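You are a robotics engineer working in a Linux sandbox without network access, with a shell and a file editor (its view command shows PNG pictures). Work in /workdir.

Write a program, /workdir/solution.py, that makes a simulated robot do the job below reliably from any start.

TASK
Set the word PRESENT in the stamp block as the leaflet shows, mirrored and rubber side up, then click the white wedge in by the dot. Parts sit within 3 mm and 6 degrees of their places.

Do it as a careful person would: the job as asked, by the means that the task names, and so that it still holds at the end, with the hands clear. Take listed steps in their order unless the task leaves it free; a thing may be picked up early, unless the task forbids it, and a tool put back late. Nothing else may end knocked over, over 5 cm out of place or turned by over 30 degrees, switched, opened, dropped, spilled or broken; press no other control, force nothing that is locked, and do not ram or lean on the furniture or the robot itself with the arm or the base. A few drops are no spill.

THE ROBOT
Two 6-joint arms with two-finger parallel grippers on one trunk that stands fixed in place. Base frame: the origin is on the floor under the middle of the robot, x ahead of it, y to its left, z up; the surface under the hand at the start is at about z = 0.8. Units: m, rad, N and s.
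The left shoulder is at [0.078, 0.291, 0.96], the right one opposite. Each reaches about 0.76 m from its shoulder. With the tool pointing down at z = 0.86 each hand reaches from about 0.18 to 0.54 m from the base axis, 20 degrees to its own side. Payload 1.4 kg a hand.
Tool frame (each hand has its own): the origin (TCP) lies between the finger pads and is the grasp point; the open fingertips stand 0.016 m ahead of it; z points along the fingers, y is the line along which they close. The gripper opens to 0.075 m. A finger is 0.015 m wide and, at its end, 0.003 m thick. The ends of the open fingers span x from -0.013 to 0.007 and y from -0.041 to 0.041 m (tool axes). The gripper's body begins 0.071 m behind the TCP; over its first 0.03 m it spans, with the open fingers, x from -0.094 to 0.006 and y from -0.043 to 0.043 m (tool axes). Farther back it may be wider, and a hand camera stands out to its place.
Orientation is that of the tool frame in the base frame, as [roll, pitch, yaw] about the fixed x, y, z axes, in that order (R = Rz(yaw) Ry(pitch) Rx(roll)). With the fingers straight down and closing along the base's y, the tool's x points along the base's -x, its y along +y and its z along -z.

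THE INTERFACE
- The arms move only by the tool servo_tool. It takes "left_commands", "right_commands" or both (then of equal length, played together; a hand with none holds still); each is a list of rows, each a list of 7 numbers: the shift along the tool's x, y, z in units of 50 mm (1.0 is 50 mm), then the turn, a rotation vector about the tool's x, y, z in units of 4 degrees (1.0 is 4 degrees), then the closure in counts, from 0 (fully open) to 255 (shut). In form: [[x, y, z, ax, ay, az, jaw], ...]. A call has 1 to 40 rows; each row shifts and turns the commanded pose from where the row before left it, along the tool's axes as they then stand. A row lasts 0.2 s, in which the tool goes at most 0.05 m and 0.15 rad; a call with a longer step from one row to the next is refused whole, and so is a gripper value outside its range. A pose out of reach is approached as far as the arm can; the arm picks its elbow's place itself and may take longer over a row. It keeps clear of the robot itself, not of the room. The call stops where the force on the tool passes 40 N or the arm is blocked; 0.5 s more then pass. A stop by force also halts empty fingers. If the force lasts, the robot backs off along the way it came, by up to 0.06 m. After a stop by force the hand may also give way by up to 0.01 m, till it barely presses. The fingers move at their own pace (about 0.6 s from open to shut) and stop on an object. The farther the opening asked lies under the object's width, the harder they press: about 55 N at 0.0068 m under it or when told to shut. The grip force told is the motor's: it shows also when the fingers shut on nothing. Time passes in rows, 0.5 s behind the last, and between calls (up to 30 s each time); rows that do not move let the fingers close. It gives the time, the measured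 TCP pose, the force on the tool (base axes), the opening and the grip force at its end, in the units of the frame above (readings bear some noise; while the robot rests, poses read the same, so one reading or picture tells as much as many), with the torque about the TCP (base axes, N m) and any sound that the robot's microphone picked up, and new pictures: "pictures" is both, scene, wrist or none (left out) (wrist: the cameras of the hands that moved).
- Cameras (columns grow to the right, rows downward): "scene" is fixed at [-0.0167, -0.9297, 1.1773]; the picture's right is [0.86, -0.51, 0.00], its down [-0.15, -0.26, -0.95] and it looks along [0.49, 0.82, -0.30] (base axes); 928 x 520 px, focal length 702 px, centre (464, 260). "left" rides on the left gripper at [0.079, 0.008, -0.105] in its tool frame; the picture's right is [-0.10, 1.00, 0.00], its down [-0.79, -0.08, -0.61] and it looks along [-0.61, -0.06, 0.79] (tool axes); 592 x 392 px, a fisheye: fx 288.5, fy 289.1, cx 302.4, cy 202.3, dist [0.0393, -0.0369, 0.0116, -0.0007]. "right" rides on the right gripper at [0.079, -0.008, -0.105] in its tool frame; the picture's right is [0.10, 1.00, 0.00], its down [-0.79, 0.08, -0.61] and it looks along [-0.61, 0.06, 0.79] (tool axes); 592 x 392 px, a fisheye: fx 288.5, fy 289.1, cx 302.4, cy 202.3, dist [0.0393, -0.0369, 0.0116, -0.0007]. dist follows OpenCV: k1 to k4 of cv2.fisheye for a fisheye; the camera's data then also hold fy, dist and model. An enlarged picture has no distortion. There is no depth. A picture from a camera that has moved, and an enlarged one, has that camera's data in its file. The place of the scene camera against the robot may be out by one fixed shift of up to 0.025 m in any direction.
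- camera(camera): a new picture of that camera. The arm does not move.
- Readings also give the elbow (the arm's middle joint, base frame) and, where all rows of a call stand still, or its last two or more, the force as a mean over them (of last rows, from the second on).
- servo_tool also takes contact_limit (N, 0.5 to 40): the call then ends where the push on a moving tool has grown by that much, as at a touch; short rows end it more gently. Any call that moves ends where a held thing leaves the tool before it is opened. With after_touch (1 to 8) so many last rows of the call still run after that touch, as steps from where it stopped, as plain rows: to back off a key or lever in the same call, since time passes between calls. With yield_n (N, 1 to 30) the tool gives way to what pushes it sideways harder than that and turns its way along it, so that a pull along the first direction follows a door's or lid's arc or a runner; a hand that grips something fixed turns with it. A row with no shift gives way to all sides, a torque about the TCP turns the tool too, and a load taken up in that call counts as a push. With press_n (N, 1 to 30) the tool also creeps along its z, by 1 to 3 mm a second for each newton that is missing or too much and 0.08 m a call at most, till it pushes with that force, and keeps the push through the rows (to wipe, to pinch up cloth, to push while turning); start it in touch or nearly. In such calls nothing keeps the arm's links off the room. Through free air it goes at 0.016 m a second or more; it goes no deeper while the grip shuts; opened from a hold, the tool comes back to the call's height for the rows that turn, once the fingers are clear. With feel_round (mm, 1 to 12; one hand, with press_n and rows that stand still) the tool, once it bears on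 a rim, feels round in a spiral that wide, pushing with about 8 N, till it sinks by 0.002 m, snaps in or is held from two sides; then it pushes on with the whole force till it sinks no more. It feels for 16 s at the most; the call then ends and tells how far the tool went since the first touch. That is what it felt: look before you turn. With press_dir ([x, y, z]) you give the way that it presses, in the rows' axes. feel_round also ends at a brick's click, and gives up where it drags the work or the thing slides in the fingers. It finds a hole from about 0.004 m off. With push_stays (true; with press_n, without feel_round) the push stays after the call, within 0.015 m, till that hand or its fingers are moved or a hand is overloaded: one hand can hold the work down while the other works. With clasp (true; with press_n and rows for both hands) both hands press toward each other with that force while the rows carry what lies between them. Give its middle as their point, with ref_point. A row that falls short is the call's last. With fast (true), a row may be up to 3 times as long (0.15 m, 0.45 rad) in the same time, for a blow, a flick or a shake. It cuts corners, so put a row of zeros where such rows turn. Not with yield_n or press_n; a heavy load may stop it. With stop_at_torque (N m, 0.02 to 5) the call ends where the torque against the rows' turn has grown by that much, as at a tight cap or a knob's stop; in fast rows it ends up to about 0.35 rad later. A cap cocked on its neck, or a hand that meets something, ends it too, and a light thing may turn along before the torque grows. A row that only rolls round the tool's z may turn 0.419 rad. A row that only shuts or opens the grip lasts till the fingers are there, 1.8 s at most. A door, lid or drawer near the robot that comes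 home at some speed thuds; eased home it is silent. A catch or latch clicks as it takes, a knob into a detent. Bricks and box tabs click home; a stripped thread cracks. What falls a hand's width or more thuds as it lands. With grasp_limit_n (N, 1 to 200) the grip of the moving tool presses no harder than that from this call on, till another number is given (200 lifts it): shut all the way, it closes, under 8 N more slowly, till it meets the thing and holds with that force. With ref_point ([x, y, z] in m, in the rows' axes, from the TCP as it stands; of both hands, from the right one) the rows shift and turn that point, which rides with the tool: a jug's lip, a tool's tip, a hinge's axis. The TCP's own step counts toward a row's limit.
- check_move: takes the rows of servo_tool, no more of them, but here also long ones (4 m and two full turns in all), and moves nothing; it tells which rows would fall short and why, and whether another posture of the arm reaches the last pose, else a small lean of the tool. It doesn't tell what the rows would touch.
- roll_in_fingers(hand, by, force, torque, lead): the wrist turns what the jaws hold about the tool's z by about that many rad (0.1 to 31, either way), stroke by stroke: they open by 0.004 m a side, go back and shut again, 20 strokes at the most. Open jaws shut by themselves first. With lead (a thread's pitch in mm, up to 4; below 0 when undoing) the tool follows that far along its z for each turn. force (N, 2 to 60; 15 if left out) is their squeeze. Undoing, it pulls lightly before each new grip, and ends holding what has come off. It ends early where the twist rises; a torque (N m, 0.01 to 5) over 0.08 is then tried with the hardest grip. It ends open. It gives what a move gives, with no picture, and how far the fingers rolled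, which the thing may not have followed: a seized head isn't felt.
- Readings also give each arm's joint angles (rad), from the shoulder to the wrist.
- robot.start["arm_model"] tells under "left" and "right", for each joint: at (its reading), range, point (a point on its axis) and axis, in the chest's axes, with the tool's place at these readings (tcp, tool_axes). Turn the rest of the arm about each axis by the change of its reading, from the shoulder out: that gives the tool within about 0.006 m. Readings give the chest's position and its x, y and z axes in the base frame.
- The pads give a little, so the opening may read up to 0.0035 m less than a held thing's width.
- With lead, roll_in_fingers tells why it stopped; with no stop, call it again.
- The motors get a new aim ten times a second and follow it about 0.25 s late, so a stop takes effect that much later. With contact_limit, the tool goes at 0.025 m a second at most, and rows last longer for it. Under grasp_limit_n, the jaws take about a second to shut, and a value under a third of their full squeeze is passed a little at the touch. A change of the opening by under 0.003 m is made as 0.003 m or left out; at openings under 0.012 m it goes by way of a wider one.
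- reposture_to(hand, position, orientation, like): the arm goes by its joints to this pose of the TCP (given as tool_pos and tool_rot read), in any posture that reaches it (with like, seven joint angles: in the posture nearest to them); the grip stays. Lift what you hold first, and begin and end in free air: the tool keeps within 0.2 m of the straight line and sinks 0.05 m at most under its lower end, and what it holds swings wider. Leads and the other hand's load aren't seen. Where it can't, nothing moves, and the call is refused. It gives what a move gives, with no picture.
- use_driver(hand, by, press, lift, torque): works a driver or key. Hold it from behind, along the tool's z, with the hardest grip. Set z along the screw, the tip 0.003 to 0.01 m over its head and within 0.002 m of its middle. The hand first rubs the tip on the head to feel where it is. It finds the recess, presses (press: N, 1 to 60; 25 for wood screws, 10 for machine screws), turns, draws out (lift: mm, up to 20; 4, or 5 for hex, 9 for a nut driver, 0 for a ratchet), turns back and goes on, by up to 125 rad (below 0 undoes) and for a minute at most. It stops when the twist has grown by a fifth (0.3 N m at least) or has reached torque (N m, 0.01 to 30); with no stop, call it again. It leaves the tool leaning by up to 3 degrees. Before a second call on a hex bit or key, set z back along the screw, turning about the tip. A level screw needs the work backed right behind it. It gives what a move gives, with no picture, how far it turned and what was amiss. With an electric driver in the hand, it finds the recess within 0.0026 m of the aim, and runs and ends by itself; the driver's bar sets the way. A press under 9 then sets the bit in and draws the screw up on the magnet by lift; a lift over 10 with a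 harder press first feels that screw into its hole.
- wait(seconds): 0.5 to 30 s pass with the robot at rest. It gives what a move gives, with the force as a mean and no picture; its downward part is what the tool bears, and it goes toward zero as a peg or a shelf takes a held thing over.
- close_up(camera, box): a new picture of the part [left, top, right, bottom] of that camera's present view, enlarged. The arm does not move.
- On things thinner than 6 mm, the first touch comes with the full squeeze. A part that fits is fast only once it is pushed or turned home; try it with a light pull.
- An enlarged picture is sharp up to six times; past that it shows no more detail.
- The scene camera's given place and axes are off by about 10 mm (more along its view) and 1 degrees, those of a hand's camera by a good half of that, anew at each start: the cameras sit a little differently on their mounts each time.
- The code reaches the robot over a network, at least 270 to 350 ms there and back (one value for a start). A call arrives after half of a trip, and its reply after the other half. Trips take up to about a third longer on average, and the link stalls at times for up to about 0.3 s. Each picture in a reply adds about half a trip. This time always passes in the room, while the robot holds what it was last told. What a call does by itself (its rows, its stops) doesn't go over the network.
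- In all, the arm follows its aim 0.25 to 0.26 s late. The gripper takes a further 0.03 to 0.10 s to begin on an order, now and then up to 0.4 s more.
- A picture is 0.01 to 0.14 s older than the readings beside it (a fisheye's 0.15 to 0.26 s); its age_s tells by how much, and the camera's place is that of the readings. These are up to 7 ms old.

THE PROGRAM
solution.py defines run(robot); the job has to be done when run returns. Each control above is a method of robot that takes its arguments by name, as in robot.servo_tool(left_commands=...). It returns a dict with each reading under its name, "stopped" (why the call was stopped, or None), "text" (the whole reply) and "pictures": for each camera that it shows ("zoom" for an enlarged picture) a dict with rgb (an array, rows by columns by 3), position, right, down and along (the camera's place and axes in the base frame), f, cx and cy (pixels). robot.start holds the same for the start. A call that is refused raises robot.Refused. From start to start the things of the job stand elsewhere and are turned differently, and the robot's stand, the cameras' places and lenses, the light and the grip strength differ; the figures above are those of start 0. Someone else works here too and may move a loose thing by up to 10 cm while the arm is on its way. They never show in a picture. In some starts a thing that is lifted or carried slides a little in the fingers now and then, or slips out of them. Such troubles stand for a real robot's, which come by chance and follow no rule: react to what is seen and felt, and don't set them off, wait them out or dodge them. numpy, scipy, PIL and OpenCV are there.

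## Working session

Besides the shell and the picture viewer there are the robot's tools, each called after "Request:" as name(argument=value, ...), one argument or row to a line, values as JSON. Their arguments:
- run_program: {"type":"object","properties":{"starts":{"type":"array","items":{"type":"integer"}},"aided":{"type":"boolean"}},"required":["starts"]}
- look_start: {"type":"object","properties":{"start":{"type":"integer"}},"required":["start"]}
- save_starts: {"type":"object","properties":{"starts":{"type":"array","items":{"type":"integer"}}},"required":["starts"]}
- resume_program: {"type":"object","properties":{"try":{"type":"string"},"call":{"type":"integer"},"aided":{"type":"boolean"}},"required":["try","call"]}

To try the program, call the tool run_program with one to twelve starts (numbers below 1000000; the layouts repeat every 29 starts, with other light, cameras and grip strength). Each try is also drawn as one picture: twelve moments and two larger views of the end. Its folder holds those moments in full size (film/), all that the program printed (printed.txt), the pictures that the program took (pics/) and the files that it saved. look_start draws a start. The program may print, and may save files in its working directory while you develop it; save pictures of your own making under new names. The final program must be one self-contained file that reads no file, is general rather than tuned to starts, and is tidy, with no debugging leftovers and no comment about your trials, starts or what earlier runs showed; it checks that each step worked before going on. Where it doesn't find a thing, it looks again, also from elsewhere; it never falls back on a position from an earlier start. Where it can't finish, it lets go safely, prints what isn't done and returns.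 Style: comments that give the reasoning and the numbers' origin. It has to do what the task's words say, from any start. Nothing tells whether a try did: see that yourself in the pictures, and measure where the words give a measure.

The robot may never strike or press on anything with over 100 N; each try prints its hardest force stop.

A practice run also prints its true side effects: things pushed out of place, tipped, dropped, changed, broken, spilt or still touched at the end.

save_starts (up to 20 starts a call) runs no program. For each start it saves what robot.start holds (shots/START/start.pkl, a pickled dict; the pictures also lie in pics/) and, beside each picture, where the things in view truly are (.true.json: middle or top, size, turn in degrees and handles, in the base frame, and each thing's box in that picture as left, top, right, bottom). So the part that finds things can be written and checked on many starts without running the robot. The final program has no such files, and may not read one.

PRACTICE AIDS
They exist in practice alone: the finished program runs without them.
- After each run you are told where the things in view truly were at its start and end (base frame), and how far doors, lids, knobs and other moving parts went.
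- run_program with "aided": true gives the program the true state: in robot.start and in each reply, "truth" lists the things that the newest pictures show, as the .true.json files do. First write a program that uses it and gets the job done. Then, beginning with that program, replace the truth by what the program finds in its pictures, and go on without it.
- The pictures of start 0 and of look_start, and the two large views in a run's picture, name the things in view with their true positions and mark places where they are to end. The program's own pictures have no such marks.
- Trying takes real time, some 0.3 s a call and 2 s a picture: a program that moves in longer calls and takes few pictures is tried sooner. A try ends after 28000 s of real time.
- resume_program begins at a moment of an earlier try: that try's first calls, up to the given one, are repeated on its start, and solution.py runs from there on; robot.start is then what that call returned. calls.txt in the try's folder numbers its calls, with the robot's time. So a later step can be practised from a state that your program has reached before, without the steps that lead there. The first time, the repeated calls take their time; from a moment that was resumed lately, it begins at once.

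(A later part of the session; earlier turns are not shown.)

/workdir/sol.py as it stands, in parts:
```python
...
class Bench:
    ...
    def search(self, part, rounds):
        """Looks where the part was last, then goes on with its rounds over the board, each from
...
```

Request:
run_program(
  starts=[500,501,502,503,504,505,506,507,508,509,510,511],
)

```text
start 500: the program ran to its end; ended at 754 s after 440 calls; force stops 0; side effects: none; picture: runs/030_start500/film.png
truly, at the start (base frame, m): orange letter stamp middle [0.497, -0.273, 0.821], turned -112.0 degrees; blue letter stamp middle [0.532, -0.362, 0.81], turned -102.0 degrees; red letter stamp middle [0.456, -0.158, 0.821], turned -51.0 degrees; green letter stamp middle [0.393, -0.319, 0.811], turned -78.0 degrees; red letter stamp middle [0.543, 0.135, 0.812], turned -16.0 degrees; yellow letter stamp middle [0.432, -0.016, 0.821], turned -171.0 degrees; teal letter stamp middle [0.505, 0.023, 0.821], turned 72.0 degrees; locking wedge middle [0.644, -0.26, 0.809], turned 12.0 degrees; stamp leaflet middle [0.512, -0.629, 0.933], turned -90.0 degrees; purple letter stamp middle [0.465, 0.08, 0.821], turned -78.0 degrees
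truly, at the end (base frame, m): orange letter stamp middle [0.555, -0.05, 0.835], turned -90.0 degrees; blue letter stamp middle [0.555, -0.07, 0.835], turned -90.0 degrees; red letter stamp middle [0.555, -0.088, 0.835], turned -90.0 degrees; green letter stamp middle [0.555, -0.104, 0.835], turned -90.0 degrees; red letter stamp middle [0.555, -0.119, 0.835], turned -90.0 degrees; yellow letter stamp middle [0.555, -0.137, 0.835], turned -90.0 degrees; teal letter stamp middle [0.555, -0.155, 0.835], turned -90.0 degrees; locking wedge middle [0.555, -0.171, 0.833], turned -90.0 degrees; pink letter stamp middle [0.463, -0.11, 0.821], turned -95.0 degrees; purple letter stamp middle [0.465, 0.08, 0.821], turned -78.0 degrees; type board middle [0.525, -0.11, 0.808], turned -90.0 degrees; stamp leaflet middle [0.512, -0.629, 0.933], turned -90.0 degrees; stamp block middle [0.555, -0.11, 0.821], turned -90.0 degrees
truly, parts that move: journal cover turns from 0 (shut) to 180 (open) degrees: 180 at the start, 180 to 180 on the way, 180 at the end
PRESENT is set, and the wedge has clicked in.

start 501: the program ran to its end; ended at 658 s after 392 calls; force stops 0; side effects: none; picture: runs/030_start501/film.png
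truly, at the start (base frame, m): orange letter stamp middle [0.43, -0.134, 0.821], turned 126.0 degrees; blue letter stamp middle [0.489, -0.228, 0.821], turned -143.0 degrees; red letter stamp middle [0.321, -0.091, 0.821], turned 102.0 degrees; green letter stamp middle [0.316, -0.261, 0.807], turned 18.0 degrees; red letter stamp middle [0.476, 0.201, 0.821], turned -21.0 degrees; yellow letter stamp middle [0.34, 0.047, 0.821], turned 71.0 degrees; teal letter stamp middle [0.386, 0.073, 0.821], turned -115.0 degrees; locking wedge middle [0.539, -0.124, 0.812], turned -14.0 degrees; purple letter stamp middle [0.365, 0.18, 0.821], turned -78.0 degrees; pink letter stamp middle [0.363, -0.01, 0.821], turned -95.0 degrees; type board middle [0.425, -0.01, 0.808], turned -90.0 degrees; stamp block middle [0.455, -0.01, 0.821], turned -90.0 degrees; felt pen cap middle [0.616, -0.22, 0.806], turned -6.0 degrees; felt pen middle [0.609, -0.273, 0.806], turned -6.0 degrees; gesso jar lid middle [0.588, 0.202, 0.807], turned -90.0 degrees; stamp leaflet middle [0.464, -0.519, 0.933], turned -90.0 degrees
truly, at the end (base frame, m): orange letter stamp middle [0.454, 0.05, 0.835], turned -90.0 degrees; blue letter stamp middle [0.455, 0.031, 0.835], turned -90.0 degrees; red letter stamp middle [0.455, 0.012, 0.835], turned -90.0 degrees; green letter stamp middle [0.455, -0.003, 0.835], turned -90.0 degrees; red letter stamp middle [0.455, -0.019, 0.835], turned -90.0 degrees; yellow letter stamp middle [0.455, -0.036, 0.835], turned -90.0 degrees; teal letter stamp middle [0.455, -0.054, 0.835], turned -90.0 degrees; locking wedge middle [0.455, -0.071, 0.833], turned -91.0 degrees; purple letter stamp middle [0.365, 0.18, 0.821], turned -78.0 degrees; stamp leaflet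 middle [0.464, -0.519, 0.933], turned -90.0 degrees; pink letter stamp middle [0.363, -0.01, 0.821], turned -95.0 degrees; type board middle [0.425, -0.01, 0.808], turned -90.0 degrees; felt pen middle [0.609, -0.273, 0.806], turned -6.0 degrees; gesso jar lid middle [0.588, 0.202, 0.807], turned -90.0 degrees; stamp block middle [0.455, -0.01, 0.821], turned -90.0 degrees
PRESENT is set, and the wedge has clicked in.

start 502: the program ran to its end; ended at 664 s after 400 calls; force stops 0; side effects: none; picture: runs/030_start502/film.png
truly, at the start (base frame, m): orange letter stamp middle [0.444, -0.11, 0.821], turned 64.0 degrees; blue letter stamp middle [0.535, -0.189, 0.821], turned 140.0 degrees; red letter stamp middle [0.428, -0.023, 0.821], turned 4.0 degrees; green letter stamp middle [0.4, -0.179, 0.821], turned 89.0 degrees; red letter stamp middle [0.565, 0.188, 0.821], turned -12.0 degrees; yellow letter stamp middle [0.413, 0.115, 0.821], turned -84.0 degrees; teal letter stamp middle [0.495, 0.173, 0.821], turned -24.0 degrees; locking wedge middle [0.512, -0.09, 0.816], turned 4.0 degrees; purple letter stamp middle [0.415, 0.23, 0.821], turned -78.0 degrees; stamp leaflet middle [0.468, -0.485, 0.933], turned -88.0 degrees; pink letter stamp middle [0.413, 0.04, 0.821], turned -95.0 degrees; type board middle [0.475, 0.04, 0.808], turned -90.0 degrees; stamp block middle [0.505, 0.04, 0.821], turned -90.0 degrees; gesso jar lid middle [0.638, 0.252, 0.807], turned -90.0 degrees; gesso jar middle [0.688, 0.172, 0.843], turned -90.0 degrees; round brush middle [0.44, -0.735, 0.804], turned 95.0 degrees
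truly, at the end (base frame, m): orange letter stamp middle [0.504, 0.1, 0.835], turned -90.0 degrees; blue letter stamp middle [0.505, 0.081, 0.835], turned -90.0 degrees; red letter stamp middle [0.504, 0.062, 0.835], turned -90.0 degrees; green letter stamp middle [0.505, 0.047, 0.835], turned -90.0 degrees; red letter stamp middle [0.504, 0.031, 0.835], turned -90.0 degrees; yellow letter stamp middle [0.504, 0.014, 0.835], turned -90.0 degrees; teal letter stamp middle [0.504, -0.004, 0.835], turned -90.0 degrees; locking wedge middle [0.504, -0.021, 0.833], turned -90.0 degrees; purple letter stamp middle [0.415, 0.23, 0.821], turned -78.0 degrees; stamp leaflet middle [0.468, -0.485, 0.933], turned -88.0 degrees; pink letter stamp middle [0.413, 0.04, 0.821], turned -95.0 degrees; type board middle [0.475, 0.04, 0.808], turned -90.0 degrees; stamp block middle [0.504, 0.041, 0.821], turned -90.0 degrees
PRESENT is set, and the wedge has clicked in.

start 503: the program ran to its end; ended at 704 s after 414 calls; force stops 0; side effects: none; picture: runs/030_start503/film.png
truly, at the start (base frame, m): orange letter stamp middle [0.47, -0.145, 0.821], turned -82.0 degrees; blue letter stamp middle [0.559, -0.239, 0.821], turned 54.0 degrees; red letter stamp middle [0.414, -0.116, 0.821], turned -41.0 degrees; green letter stamp middle [0.384, -0.269, 0.811], turned 18.0 degrees; red letter stamp middle [0.492, 0.219, 0.821], turned 85.0 degrees; yellow letter stamp middle [0.356, 0.028, 0.812], turned -27.0 degrees; teal letter stamp middle [0.47, 0.125, 0.821], turned -97.0 degrees; locking wedge middle [0.516, -0.14, 0.816], turned -130.0 degrees; stamp leaflet middle [0.448, -0.531, 0.933], turned -85.0 degrees; purple letter stamp middle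 [0.415, 0.18, 0.821], turned -78.0 degrees; pink letter stamp middle [0.413, -0.01, 0.821], turned -95.0 degrees; type board middle [0.475, -0.01, 0.808], turned -90.0 degrees; stamp block middle [0.505, -0.01, 0.821], turned -90.0 degrees; round brush middle [0.44, -0.785, 0.804], turned 95.0 degrees
truly, at the end (base frame, m): orange letter stamp middle [0.505, 0.05, 0.835], turned -90.0 degrees; blue letter stamp middle [0.505, 0.031, 0.835], turned 90.0 degrees; red letter stamp middle [0.505, 0.012, 0.835], turned -90.0 degrees; green letter stamp middle [0.505, -0.003, 0.835], turned -90.0 degrees; red letter stamp middle [0.505, -0.019, 0.835], turned -90.0 degrees; yellow letter stamp middle [0.505, -0.036, 0.835], turned -90.0 degrees; teal letter stamp middle [0.505, -0.054, 0.835], turned -90.0 degrees; locking wedge middle [0.505, -0.071, 0.833], turned -91.0 degrees; purple letter stamp middle [0.415, 0.18, 0.821], turned -78.0 degrees; stamp leaflet middle [0.448, -0.531, 0.933], turned -85.0 degrees; pink letter stamp middle [0.413, -0.01, 0.821], turned -95.0 degrees
PRESENT is set, and the wedge has clicked in.

start 504: the program ran to its end; ended at 787 s after 462 calls; force stops 0; side effects: none; picture: runs/030_start504/film.png
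truly, at the start (base frame, m): orange letter stamp middle [0.455, -0.167, 0.821], turned -113.0 degrees; blue letter stamp middle [0.513, -0.222, 0.821], turned -153.0 degrees; red letter stamp middle [0.437, -0.1, 0.821], turned 59.0 degrees; green letter stamp middle [0.379, -0.216, 0.821], turned 38.0 degrees; red letter stamp middle [0.519, 0.145, 0.821], turned -151.0 degrees; yellow letter stamp middle [0.382, 0.063, 0.821], turned -177.0 degrees; teal letter stamp middle [0.47, 0.125, 0.821], turned -97.0 degrees; locking wedge middle [0.613, -0.213, 0.807], turned -29.0 degrees; stamp leaflet middle [0.444, -0.486, 0.933], turned -95.0 degrees; purple letter stamp middle [0.415, 0.18, 0.821], turned -78.0 degrees; pink letter stamp middle [0.413, -0.01, 0.821], turned -95.0 degrees; type board middle [0.475, -0.01, 0.808], turned -90.0 degrees; stamp block middle [0.505, -0.01, 0.821], turned -90.0 degrees; round brush middle [0.44, -0.785, 0.804], turned 95.0 degrees
truly, at the end (base frame, m): orange letter stamp middle [0.504, 0.05, 0.835], turned -90.0 degrees; blue letter stamp middle [0.505, 0.031, 0.835], turned 90.0 degrees; red letter stamp middle [0.504, 0.012, 0.835], turned -90.0 degrees; green letter stamp middle [0.505, -0.003, 0.835], turned -90.0 degrees; red letter stamp middle [0.505, -0.019, 0.835], turned -90.0 degrees; yellow letter stamp middle [0.505, -0.036, 0.835], turned -90.0 degrees; teal letter stamp middle [0.505, -0.054, 0.835], turned -90.0 degrees; locking wedge middle [0.505, -0.071, 0.833], turned 90.0 degrees; stamp leaflet middle [0.444, -0.486, 0.933], turned -95.0 degrees; purple letter stamp middle [0.415, 0.18, 0.821], turned -78.0 degrees; pink letter stamp middle [0.413, -0.01, 0.821], turned -95.0 degrees
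PRESENT is set, and the wedge has clicked in.

start 505: the program ran to its end; ended at 637 s after 392 calls; force stops 0; side effects: none; picture: runs/030_start505/film.png
truly, at the start (base frame, m): orange letter stamp middle [0.452, -0.054, 0.821], turned 179.0 degrees; blue letter stamp middle [0.512, -0.083, 0.821], turned -124.0 degrees; red letter stamp middle [0.375, 0.022, 0.821], turned -11.0 degrees; green letter stamp middle [0.344, -0.154, 0.812], turned -98.0 degrees; red letter stamp middle [0.487, 0.233, 0.821], turned -73.0 degrees; yellow letter stamp middle [0.292, 0.163, 0.809], turned -15.0 degrees; teal letter stamp middle [0.393, 0.215, 0.821], turned -159.0 degrees; locking wedge middle [0.518, -0.024, 0.816], turned -38.0 degrees; stamp leaflet middle [0.427, -0.404, 0.933], turned -97.0 degrees; pink letter stamp middle [0.363, 0.09, 0.821], turned -95.0 degrees; purple letter stamp middle [0.365, 0.28, 0.821], turned -78.0 degrees; type board middle [0.425, 0.09, 0.808], turned -90.0 degrees; stamp block middle [0.455, 0.09, 0.821], turned -90.0 degrees; felt pen middle [0.609, -0.173, 0.806], turned -6.0 degrees; crumpled paper towel middle [0.633, -0.409, 0.818], its own corners [[0.614, -0.377, 0.804], [0.605, -0.425, 0.809], [0.67, -0.419, 0.804], [0.673, -0.389, 0.824]], 41% lying open; gesso jar lid middle [0.588, 0.302, 0.807], turned -90.0 degrees
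truly, at the end (base frame, m): orange letter stamp middle [0.455, 0.15, 0.835], turned -90.0 degrees; blue letter stamp middle [0.455, 0.131, 0.835], turned -90.0 degrees; red letter stamp middle [0.455, 0.112, 0.835], turned -90.0 degrees; green letter stamp middle [0.455, 0.097, 0.835], turned -90.0 degrees; red letter stamp middle [0.455, 0.081, 0.835], turned -90.0 degrees; yellow letter stamp middle [0.455, 0.064, 0.835], turned -90.0 degrees; teal letter stamp middle [0.455, 0.046, 0.835], turned -90.0 degrees; locking wedge middle [0.455, 0.029, 0.833], turned 91.0 degrees; stamp leaflet middle [0.427, -0.404, 0.933], turned -97.0 degrees; purple letter stamp middle [0.365, 0.28, 0.821], turned -78.0 degrees; pink letter stamp middle [0.363, 0.09, 0.821], turned -95.0 degrees; type board middle [0.425, 0.09, 0.808], turned -90.0 degrees; stamp block middle [0.455, 0.09, 0.821], turned -90.0 degrees; gesso jar lid middle [0.588, 0.302, 0.807], turned -90.0 degrees
truly, parts that move: journal cover turns from 0 (shut) to 180 (open) degrees: 180 at the start, 180 to 180 on the way, 180 at the end
PRESENT is set, and the wedge has clicked in.

start 506: the program ran to its end; ended at 598 s after 358 calls; force stops 0; side effects: none; picture: runs/030_start506/film.png
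truly, at the start (base frame, m): orange letter stamp middle [0.404, -0.179, 0.821], turned -177.0 degrees; blue letter stamp middle [0.448, -0.256, 0.821], turned -4.0 degrees; red letter stamp middle [0.333, -0.121, 0.821], turned 62.0 degrees; green letter stamp middle [0.321, -0.232, 0.821], turned -166.0 degrees; red letter stamp middle [0.45, 0.166, 0.821], turned 104.0 degrees; yellow letter stamp middle [0.385, -0.004, 0.821], turned 144.0 degrees; teal letter stamp middle [0.401, 0.044, 0.821], turned 130.0 degrees; locking wedge middle [0.513, -0.166, 0.816], turned 122.0 degrees; purple letter stamp middle [0.365, 0.13, 0.821], turned -78.0 degrees; pink letter stamp middle [0.363, -0.06, 0.821], turned -95.0 degrees; type board middle [0.425, -0.06, 0.808], turned -90.0 degrees; stamp block middle [0.455, -0.06, 0.821], turned -90.0 degrees; stamp leaflet middle [0.41, -0.518, 0.933], turned -90.0 degrees; gesso jar lid middle [0.588, 0.152, 0.807], turned -90.0 degrees; felt pen cap middle [0.616, -0.27, 0.806], turned -6.0 degrees; felt pen middle [0.609, -0.323, 0.806], turned -6.0 degrees
truly, at the end (base frame, m): orange letter stamp middle [0.455, 0.0, 0.835], turned -90.0 degrees; blue letter stamp middle [0.454, -0.019, 0.835], turned 90.0 degrees; red letter stamp middle [0.455, -0.038, 0.835], turned -90.0 degrees; green letter stamp middle [0.455, -0.053, 0.835], turned -90.0 degrees; red letter stamp middle [0.455, -0.069, 0.835], turned -90.0 degrees; yellow letter stamp middle [0.455, -0.086, 0.835], turned -90.0 degrees; teal letter stamp middle [0.455, -0.104, 0.835], turned -90.0 degrees; locking wedge middle [0.455, -0.121, 0.833], turned -90.0 degrees; stamp leaflet middle [0.41, -0.518, 0.933], turned -90.0 degrees; purple letter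 stamp middle [0.365, 0.13, 0.821], turned -78.0 degrees; pink letter stamp middle [0.363, -0.06, 0.821], turned -95.0 degrees; type board middle [0.425, -0.06, 0.808], turned -90.0 degrees; stamp block middle [0.455, -0.06, 0.821], turned -90.0 degrees; felt pen middle [0.609, -0.323, 0.806], turned -6.0 degrees; felt pen cap middle [0.616, -0.27, 0.806], turned -6.0 degrees
PRESENT is set, and the wedge has clicked in.

start 507: the program ran to its end; ended at 583 s after 334 calls; force stops 0; side effects: none; picture: runs/030_start507/film.png
truly, at the start (base frame, m): orange letter stamp middle [0.391, -0.051, 0.821], turned -50.0 degrees; blue letter stamp middle [0.519, -0.114, 0.821], turned 78.0 degrees; red letter stamp middle [0.337, 0.062, 0.821], turned -90.0 degrees; green letter stamp middle [0.365, -0.1, 0.821], turned -100.0 degrees; red letter stamp middle [0.494, 0.335, 0.812], turned 119.0 degrees; yellow letter stamp middle [0.336, 0.18, 0.821], turned -64.0 degrees; teal letter stamp middle [0.392, 0.242, 0.821], turned 8.0 degrees; locking wedge middle [0.436, -0.036, 0.816], turned 104.0 degrees; stamp leaflet middle [0.458, -0.378, 0.933], turned -89.0 degrees; purple letter stamp middle [0.365, 0.28, 0.821], turned -78.0 degrees; pink letter stamp middle [0.363, 0.09, 0.821], turned -95.0 degrees; type board middle [0.425, 0.09, 0.808], turned -90.0 degrees; stamp block middle [0.455, 0.09, 0.821], turned -90.0 degrees; felt pen middle [0.609, -0.173, 0.806], turned -6.0 degrees; crumpled paper towel middle [0.633, -0.409, 0.818], its own corners [[0.614, -0.377, 0.804], [0.605, -0.425, 0.809], [0.67, -0.419, 0.804], [0.673, -0.389, 0.824]], 41% lying open; gesso jar lid middle [0.588, 0.302, 0.807], turned -90.0 degrees
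truly, at the end (base frame, m): orange letter stamp middle [0.454, 0.15, 0.835], turned -90.0 degrees; blue letter stamp middle [0.454, 0.13, 0.835], turned 90.0 degrees; red letter stamp middle [0.455, 0.112, 0.835], turned -90.0 degrees; green letter stamp middle [0.455, 0.096, 0.835], turned -90.0 degrees; red letter stamp middle [0.455, 0.081, 0.835], turned -90.0 degrees; yellow letter stamp middle [0.455, 0.063, 0.835], turned -90.0 degrees; teal letter stamp middle [0.455, 0.045, 0.835], turned -90.0 degrees; locking wedge middle [0.455, 0.029, 0.833], turned 90.0 degrees; purple letter stamp middle [0.365, 0.28, 0.821], turned -78.0 degrees; stamp leaflet middle [0.458, -0.378, 0.933], turned -89.0 degrees; pink letter stamp middle [0.363, 0.09, 0.821], turned -95.0 degrees; type board middle [0.425, 0.09, 0.808], turned -90.0 degrees; stamp block middle [0.455, 0.09, 0.821], turned -90.0 degrees; gesso jar lid middle [0.588, 0.302, 0.807], turned -90.0 degrees
PRESENT is set, and the wedge has clicked in.

start 508: the program ran to its end; ended at 658 s after 377 calls; force stops 0; side effects: none; picture: runs/030_start508/film.png
truly, at the start (base frame, m): orange letter stamp middle [0.42, -0.045, 0.821], turned -82.0 degrees; blue letter stamp middle [0.558, -0.058, 0.811], turned -79.0 degrees; red letter stamp middle [0.397, 0.013, 0.821], turned -106.0 degrees; green letter stamp middle [0.399, -0.081, 0.821], turned 108.0 degrees; red letter stamp middle [0.49, 0.244, 0.821], turned -53.0 degrees; yellow letter stamp middle [0.356, 0.125, 0.821], turned -1.0 degrees; teal letter stamp middle [0.42, 0.225, 0.821], turned -97.0 degrees; locking wedge middle [0.485, -0.042, 0.819], turned -86.0 degrees; stamp leaflet middle [0.394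, -0.392, 0.933], turned -86.0 degrees; pink letter stamp middle [0.363, 0.09, 0.821], turned -95.0 degrees; purple letter stamp middle [0.365, 0.28, 0.821], turned -78.0 degrees; type board middle [0.425, 0.09, 0.808], turned -90.0 degrees; stamp block middle [0.455, 0.09, 0.821], turned -90.0 degrees; round brush middle [0.39, -0.685, 0.804], turned 95.0 degrees; mop brush middle [0.39, -0.734, 0.807], turned -87.0 degrees; gesso jar lid middle [0.588, 0.302, 0.807], turned -90.0 degrees
truly, at the end (base frame, m): orange letter stamp middle [0.455, 0.15, 0.835], turned -90.0 degrees; blue letter stamp middle [0.455, 0.131, 0.835], turned -90.0 degrees; red letter stamp middle [0.455, 0.112, 0.835], turned -90.0 degrees; green letter stamp middle [0.455, 0.097, 0.835], turned -90.0 degrees; red letter stamp middle [0.455, 0.081, 0.835], turned -90.0 degrees; yellow letter stamp middle [0.455, 0.064, 0.835], turned -90.0 degrees; teal letter stamp middle [0.455, 0.046, 0.835], turned -90.0 degrees; locking wedge middle [0.455, 0.029, 0.833], turned -91.0 degrees; stamp leaflet middle [0.394, -0.392, 0.933], turned -86.0 degrees; purple letter stamp middle [0.365, 0.28, 0.821], turned -78.0 degrees; pink letter stamp middle [0.363, 0.09, 0.821], turned -95.0 degrees; type board middle [0.425, 0.09, 0.808], turned -90.0 degrees; stamp block middle [0.455, 0.091, 0.821], turned -90.0 degrees; gesso jar lid middle [0.588, 0.302, 0.807], turned -90.0 degrees
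PRESENT is set, and the wedge has clicked in.

start 509: the program ran to its end; ended at 619 s after 375 calls; force stops 0; side effects: none; picture: runs/030_start509/film.png
truly, at the start (base frame, m): orange letter stamp middle [0.47, -0.245, 0.821], turned -82.0 degrees; blue letter stamp middle [0.487, -0.299, 0.821], turned 121.0 degrees; red letter stamp middle [0.447, -0.202, 0.821], turned 142.0 degrees; green letter stamp middle [0.395, -0.353, 0.812], turned -54.0 degrees; red letter stamp middle [0.536, 0.091, 0.821], turned -56.0 degrees; yellow letter stamp middle [0.375, 0.007, 0.821], turned 5.0 degrees; teal letter stamp middle [0.469, 0.052, 0.821], turned -95.0 degrees; locking wedge middle [0.571, -0.277, 0.816], turned -168.0 degrees; stamp leaflet middle [0.474, -0.624, 0.933], turned -91.0 degrees; purple letter stamp middle [0.415, 0.08, 0.821], turned -78.0 degrees; index card middle [0.6, 0.51, 0.801], turned -88.0 degrees; gesso jar lid middle [0.638, 0.102, 0.807], turned -90.0 degrees
truly, at the end (base frame, m): orange letter stamp middle [0.505, -0.05, 0.835], turned -90.0 degrees; blue letter stamp middle [0.505, -0.069, 0.835], turned -90.0 degrees; red letter stamp middle [0.505, -0.088, 0.835], turned -90.0 degrees; green letter stamp middle [0.504, -0.103, 0.835], turned -90.0 degrees; red letter stamp middle [0.505, -0.119, 0.835], turned -90.0 degrees; yellow letter stamp middle [0.505, -0.136, 0.835], turned -90.0 degrees; teal letter stamp middle [0.505, -0.154, 0.835], turned -90.0 degrees; locking wedge middle [0.505, -0.171, 0.833], turned -90.0 degrees; pink letter stamp middle [0.413, -0.11, 0.821], turned -95.0 degrees; purple letter stamp middle [0.415, 0.08, 0.821], turned -78.0 degrees; type board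 middle [0.475, -0.11, 0.808], turned -90.0 degrees; stamp leaflet middle [0.474, -0.624, 0.933], turned -91.0 degrees; stamp block middle [0.505, -0.109, 0.821], turned -90.0 degrees
truly, parts that move: journal cover turns from 0 (shut) to 180 (open) degrees: 180 at the start, 180 to 180 on the way, 180 at the end
PRESENT is set, and the wedge has clicked in.

start 510: the program ran to its end; ended at 636 s after 367 calls; force stops 0; side effects: none; picture: runs/030_start510/film.png
truly, at the start (base frame, m): orange letter stamp middle [0.475, -0.175, 0.821], turned 140.0 degrees; blue letter stamp middle [0.595, -0.265, 0.816], turned 139.0 degrees; red letter stamp middle [0.381, -0.119, 0.821], turned -56.0 degrees; green letter stamp middle [0.453, -0.303, 0.812], turned 88.0 degrees; red letter stamp middle [0.491, 0.129, 0.821], turned -100.0 degrees; yellow letter stamp middle [0.357, 0.054, 0.812], turned 160.0 degrees; teal letter stamp middle [0.47, 0.075, 0.821], turned -97.0 degrees; locking wedge middle [0.589, -0.225, 0.812], turned -1.0 degrees; pink letter stamp middle [0.413, -0.06, 0.821], turned -95.0 degrees; purple letter stamp middle [0.415, 0.13, 0.821], turned -78.0 degrees; type board middle [0.475, -0.06, 0.808], turned -90.0 degrees; stamp block middle [0.505, -0.06, 0.821], turned -90.0 degrees; gesso jar lid middle [0.638, 0.152, 0.807], turned -90.0 degrees
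truly, at the end (base frame, m): orange letter stamp middle [0.505, 0.0, 0.835], turned -90.0 degrees; blue letter stamp middle [0.505, -0.019, 0.835], turned 90.0 degrees; red letter stamp middle [0.505, -0.038, 0.835], turned -90.0 degrees; green letter stamp middle [0.505, -0.053, 0.835], turned -90.0 degrees; red letter stamp middle [0.505, -0.069, 0.835], turned -90.0 degrees; yellow letter stamp middle [0.505, -0.086, 0.835], turned -90.0 degrees; teal letter stamp middle [0.505, -0.104, 0.835], turned -90.0 degrees; locking wedge middle [0.505, -0.121, 0.833], turned -90.0 degrees; purple letter stamp middle [0.415, 0.13, 0.821], turned -78.0 degrees; stamp leaflet middle [0.505, -0.544, 0.933], turned -93.0 degrees; pink letter stamp middle [0.413, -0.06, 0.821], turned -95.0 degrees; type board middle [0.475, -0.06, 0.808], turned -90.0 degrees; stamp block middle [0.505, -0.059, 0.821], turned -90.0 degrees
truly, parts that move: journal cover turns from 0 (shut) to 180 (open) degrees: 180 at the start, 180 to 180 on the way, 180 at the end
PRESENT is set, and the wedge has clicked in.

start 511: the program ran to its end; ended at 746 s after 448 calls; force stops 0; side effects: none; picture: runs/030_start511/film.png
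truly, at the start (base frame, m): orange letter stamp middle [0.487, -0.1, 0.821], turned 93.0 degrees; blue letter stamp middle [0.572, -0.172, 0.821], turned -84.0 degrees; red letter stamp middle [0.443, -0.038, 0.821], turned -20.0 degrees; green letter stamp middle [0.451, -0.18, 0.821], turned -146.0 degrees; red letter stamp middle [0.552, 0.23, 0.821], turned -160.0 degrees; yellow letter stamp middle [0.428, 0.113, 0.821], turned 151.0 degrees; teal letter stamp middle [0.493, 0.161, 0.821], turned 36.0 degrees; locking wedge middle [0.575, -0.059, 0.816], turned -15.0 degrees; stamp leaflet middle [0.493, -0.423, 0.933], turned -93.0 degrees; purple letter stamp middle [0.415, 0.23, 0.821], turned -78.0 degrees; pink letter stamp middle [0.413, 0.04, 0.821], turned -95.0 degrees; type board middle [0.475, 0.04, 0.808], turned -90.0 degrees; stamp block middle [0.505, 0.04, 0.821], turned -90.0 degrees; round brush middle [0.44, -0.735, 0.804], turned 95.0 degrees; gesso jar lid middle [0.638, 0.252, 0.807], turned -90.0 degrees; gesso jar middle [0.688, 0.172, 0.843], turned -90.0 degrees
truly, at the end (base frame, m): orange letter stamp middle [0.505, 0.1, 0.835], turned -90.0 degrees; blue letter stamp middle [0.505, 0.081, 0.835], turned 90.0 degrees; red letter stamp middle [0.505, 0.062, 0.835], turned -90.0 degrees; green letter stamp middle [0.505, 0.047, 0.835], turned -90.0 degrees; red letter stamp middle [0.505, 0.031, 0.835], turned -90.0 degrees; yellow letter stamp middle [0.505, 0.014, 0.835], turned -90.0 degrees; teal letter stamp middle [0.505, -0.004, 0.835], turned -90.0 degrees; locking wedge middle [0.505, -0.021, 0.833], turned -90.0 degrees; purple letter stamp middle [0.415, 0.23, 0.821], turned -78.0 degrees; stamp leaflet middle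 [0.493, -0.423, 0.933], turned -93.0 degrees; pink letter stamp middle [0.413, 0.04, 0.821], turned -95.0 degrees; type board middle [0.475, 0.04, 0.808], turned -90.0 degrees; stamp block middle [0.505, 0.04, 0.821], turned -90.0 degrees
PRESENT is set, and the wedge has clicked in.
```

```bash
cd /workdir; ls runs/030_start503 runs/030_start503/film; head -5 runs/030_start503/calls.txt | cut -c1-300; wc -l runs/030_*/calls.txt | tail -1
```

```text
runs/030_start503:
calls.txt
film
film.png
pics
printed.txt
solution.py

runs/030_start503/film:
00_0s.png
01_27s.png
02_52s.png
03_88s.png
04_117s.png
05_153s.png
06_191s.png
07_254s.png
08_324s.png
09_462s.png
10_575s.png
11_704s.png
1 0.9 s reposture_to
2 4.6 s servo_tool
3 5.6 s reposture_to
4 8.2 s servo_tool
5 9.5 s servo_tool
  4759 total
```

View /workdir/runs/030_start503/film.png

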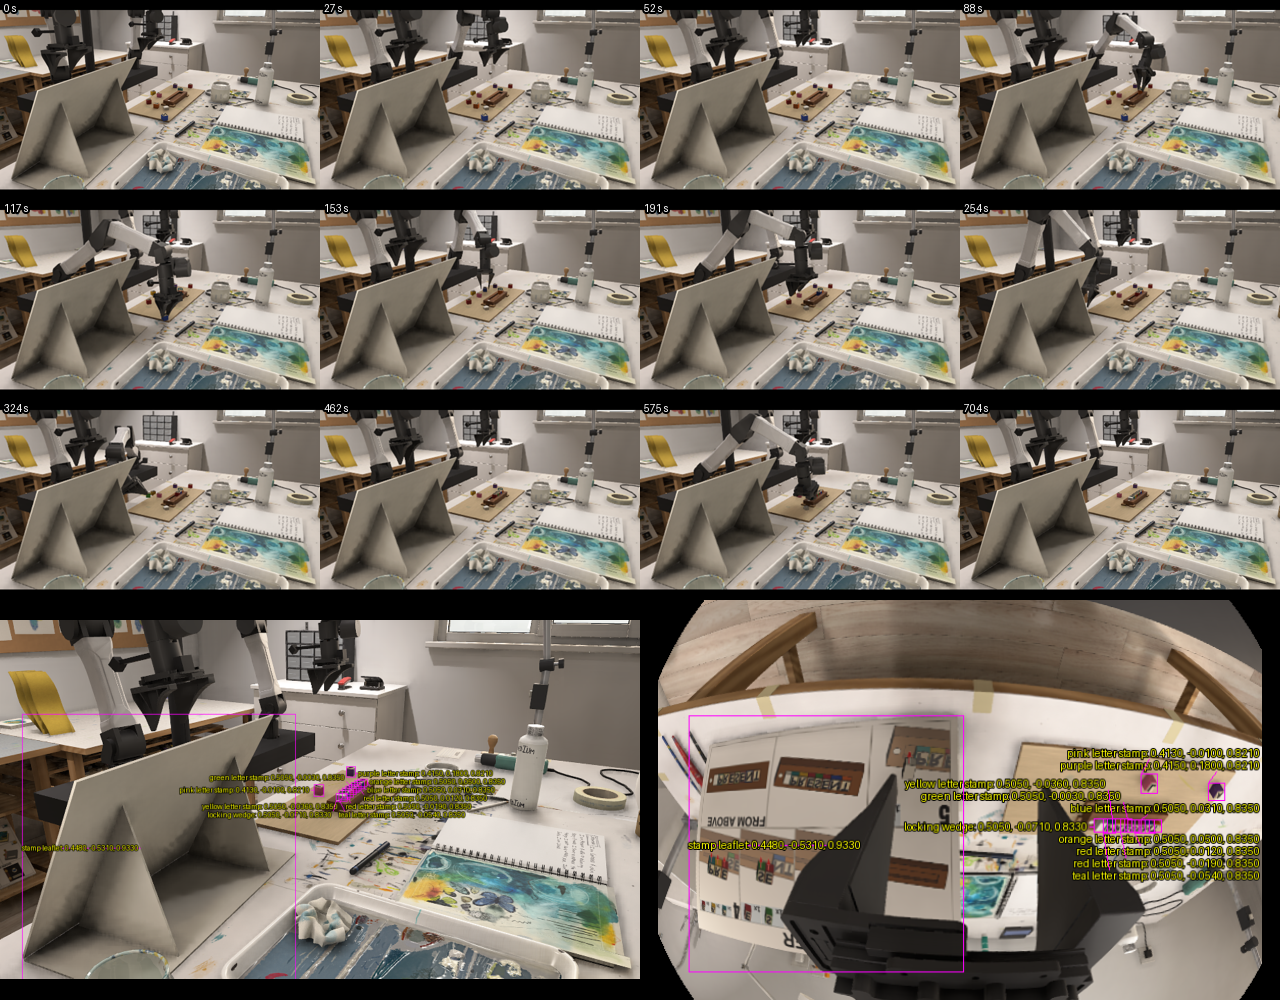

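```bash
cd /workdir; ls runs/030_start503/pics | tail -24; ls runs/030_start503/pics | wc -l; cat runs/030_start503/printed.txt; tail -14 runs/030_start503/calls.txt; grep -h -v -e camera -e close_up -e "servo_tool$" -e "reposture_to$" runs/030_*/calls.txt | head
```

```text
442_zoom.json
442_zoom.png
445_right.json
445_right.png
447_right.json
447_right.png
452_right.json
452_right.png
453_zoom.json
453_zoom.png
454_zoom.json
454_zoom.png
455_zoom.json
455_zoom.png
456_zoom.json
456_zoom.png
457_zoom.json
457_zoom.png
458_zoom.json
458_zoom.png
459_zoom.json
459_zoom.png
460_zoom.json
460_zoom.png
442
PRESENT is set, and the wedge has clicked in.
401 676.3 s servo_tool
402 682.7 s servo_tool
403 684.8 s servo_tool
404 689.1 s servo_tool
405 689.5 s camera
406 690.0 s close_up
407 691.1 s close_up
408 692.5 s close_up
409 694.1 s close_up
410 695.4 s close_up
411 696.6 s close_up
412 697.8 s close_up
413 699.1 s close_up
414 704.1 s servo_tool
```

```bash
cd /workdir; cat > ends.py <<'E'
import glob,sys,re,numpy as np,cv2
tiles=[]
for d in sorted(glob.glob('runs/%s_*'%sys.argv[1])):
    fs=sorted(glob.glob(d+'/pics/*.png'),key=lambda f:int(re.search(r'/(\d+)_',f[len(d):])[1]))
    w=[i for i,f in enumerate(fs) if 'zoom' not in f][-1]
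    z=fs[w+1:]
    pick=[z[1],z[min(5,len(z)-1)]] if len(z)>1 else z*2
    ims=[cv2.imread(f) for f in pick]
    t=np.hstack([cv2.resize(i,(260,260),interpolation=cv2.INTER_AREA) for i in ims])
    cv2.putText(t,d[-3:]+' n=%d'%len(z),(4,18),0,.6,(0,255,255),2); tiles.append(t)
while len(tiles)%3: tiles.append(tiles[0]*0)
cv2.imwrite('m1.png',np.vstack([np.hstack(tiles[i:i+3]) for i in range(0,len(tiles),3)]))
E
python3 ends.py 030
```

```text
(no output)
```

View /workdir/m1.png

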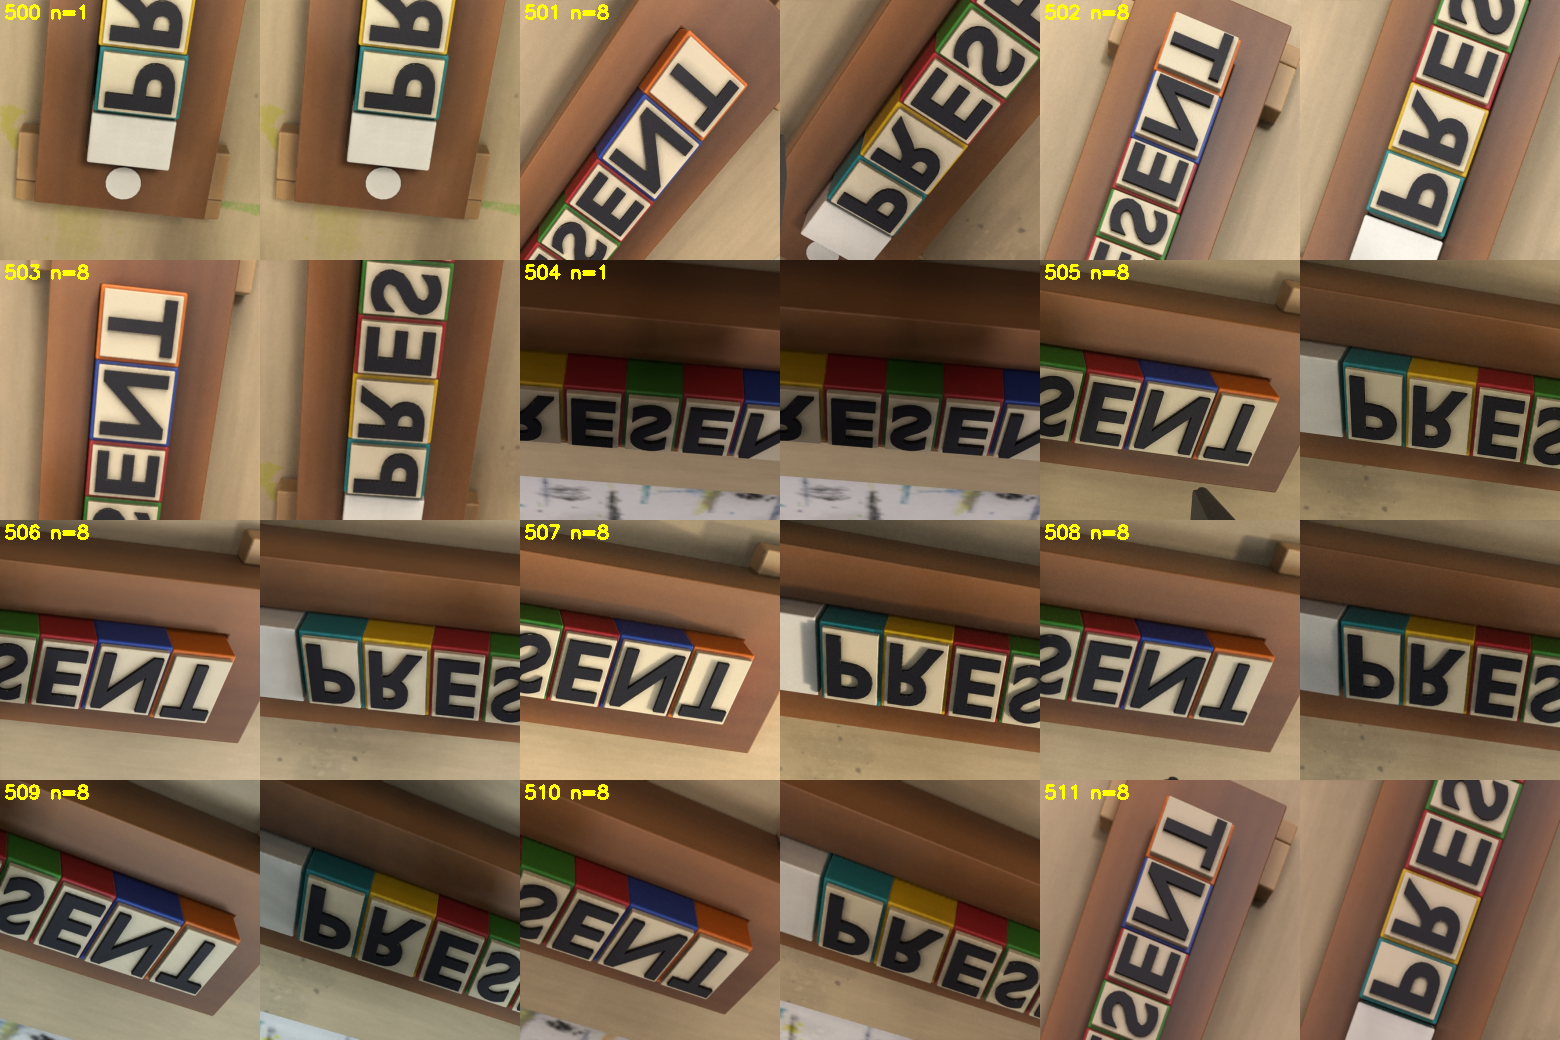

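```bash
cd /workdir; cat > ends.py <<'E'
import glob,sys,re,numpy as np,cv2
tiles=[]
for d in sorted(d for a in sys.argv[1:] for d in glob.glob('runs/%s*'%a)):
    fs=sorted(glob.glob(d+'/pics/*.png'),key=lambda f:int(re.search(r'/(\d+)_',f[len(d):])[1]))
    w=[i for i,f in enumerate(fs) if 'zoom' not in f]+[len(fs)]
    z=[fs[a+1:b] for a,b in zip(w,w[1:]) if b-a>8][-1]
    t=np.hstack([cv2.resize(cv2.imread(f),(220,220),interpolation=cv2.INTER_AREA) for f in (z[1],z[5])])
    cv2.putText(t,d[-3:],(4,18),0,.6,(0,255,255),2); tiles.append(t)
while len(tiles)%3: tiles.append(tiles[0]*0)
cv2.imwrite('m1.png',np.vstack([np.hstack(tiles[i:i+3]) for i in range(0,len(tiles),3)]))
E
python3 ends.py 030_start500 030_start504; cmp solution.py final_030.py && echo unchanged
```

```text
unchanged
```

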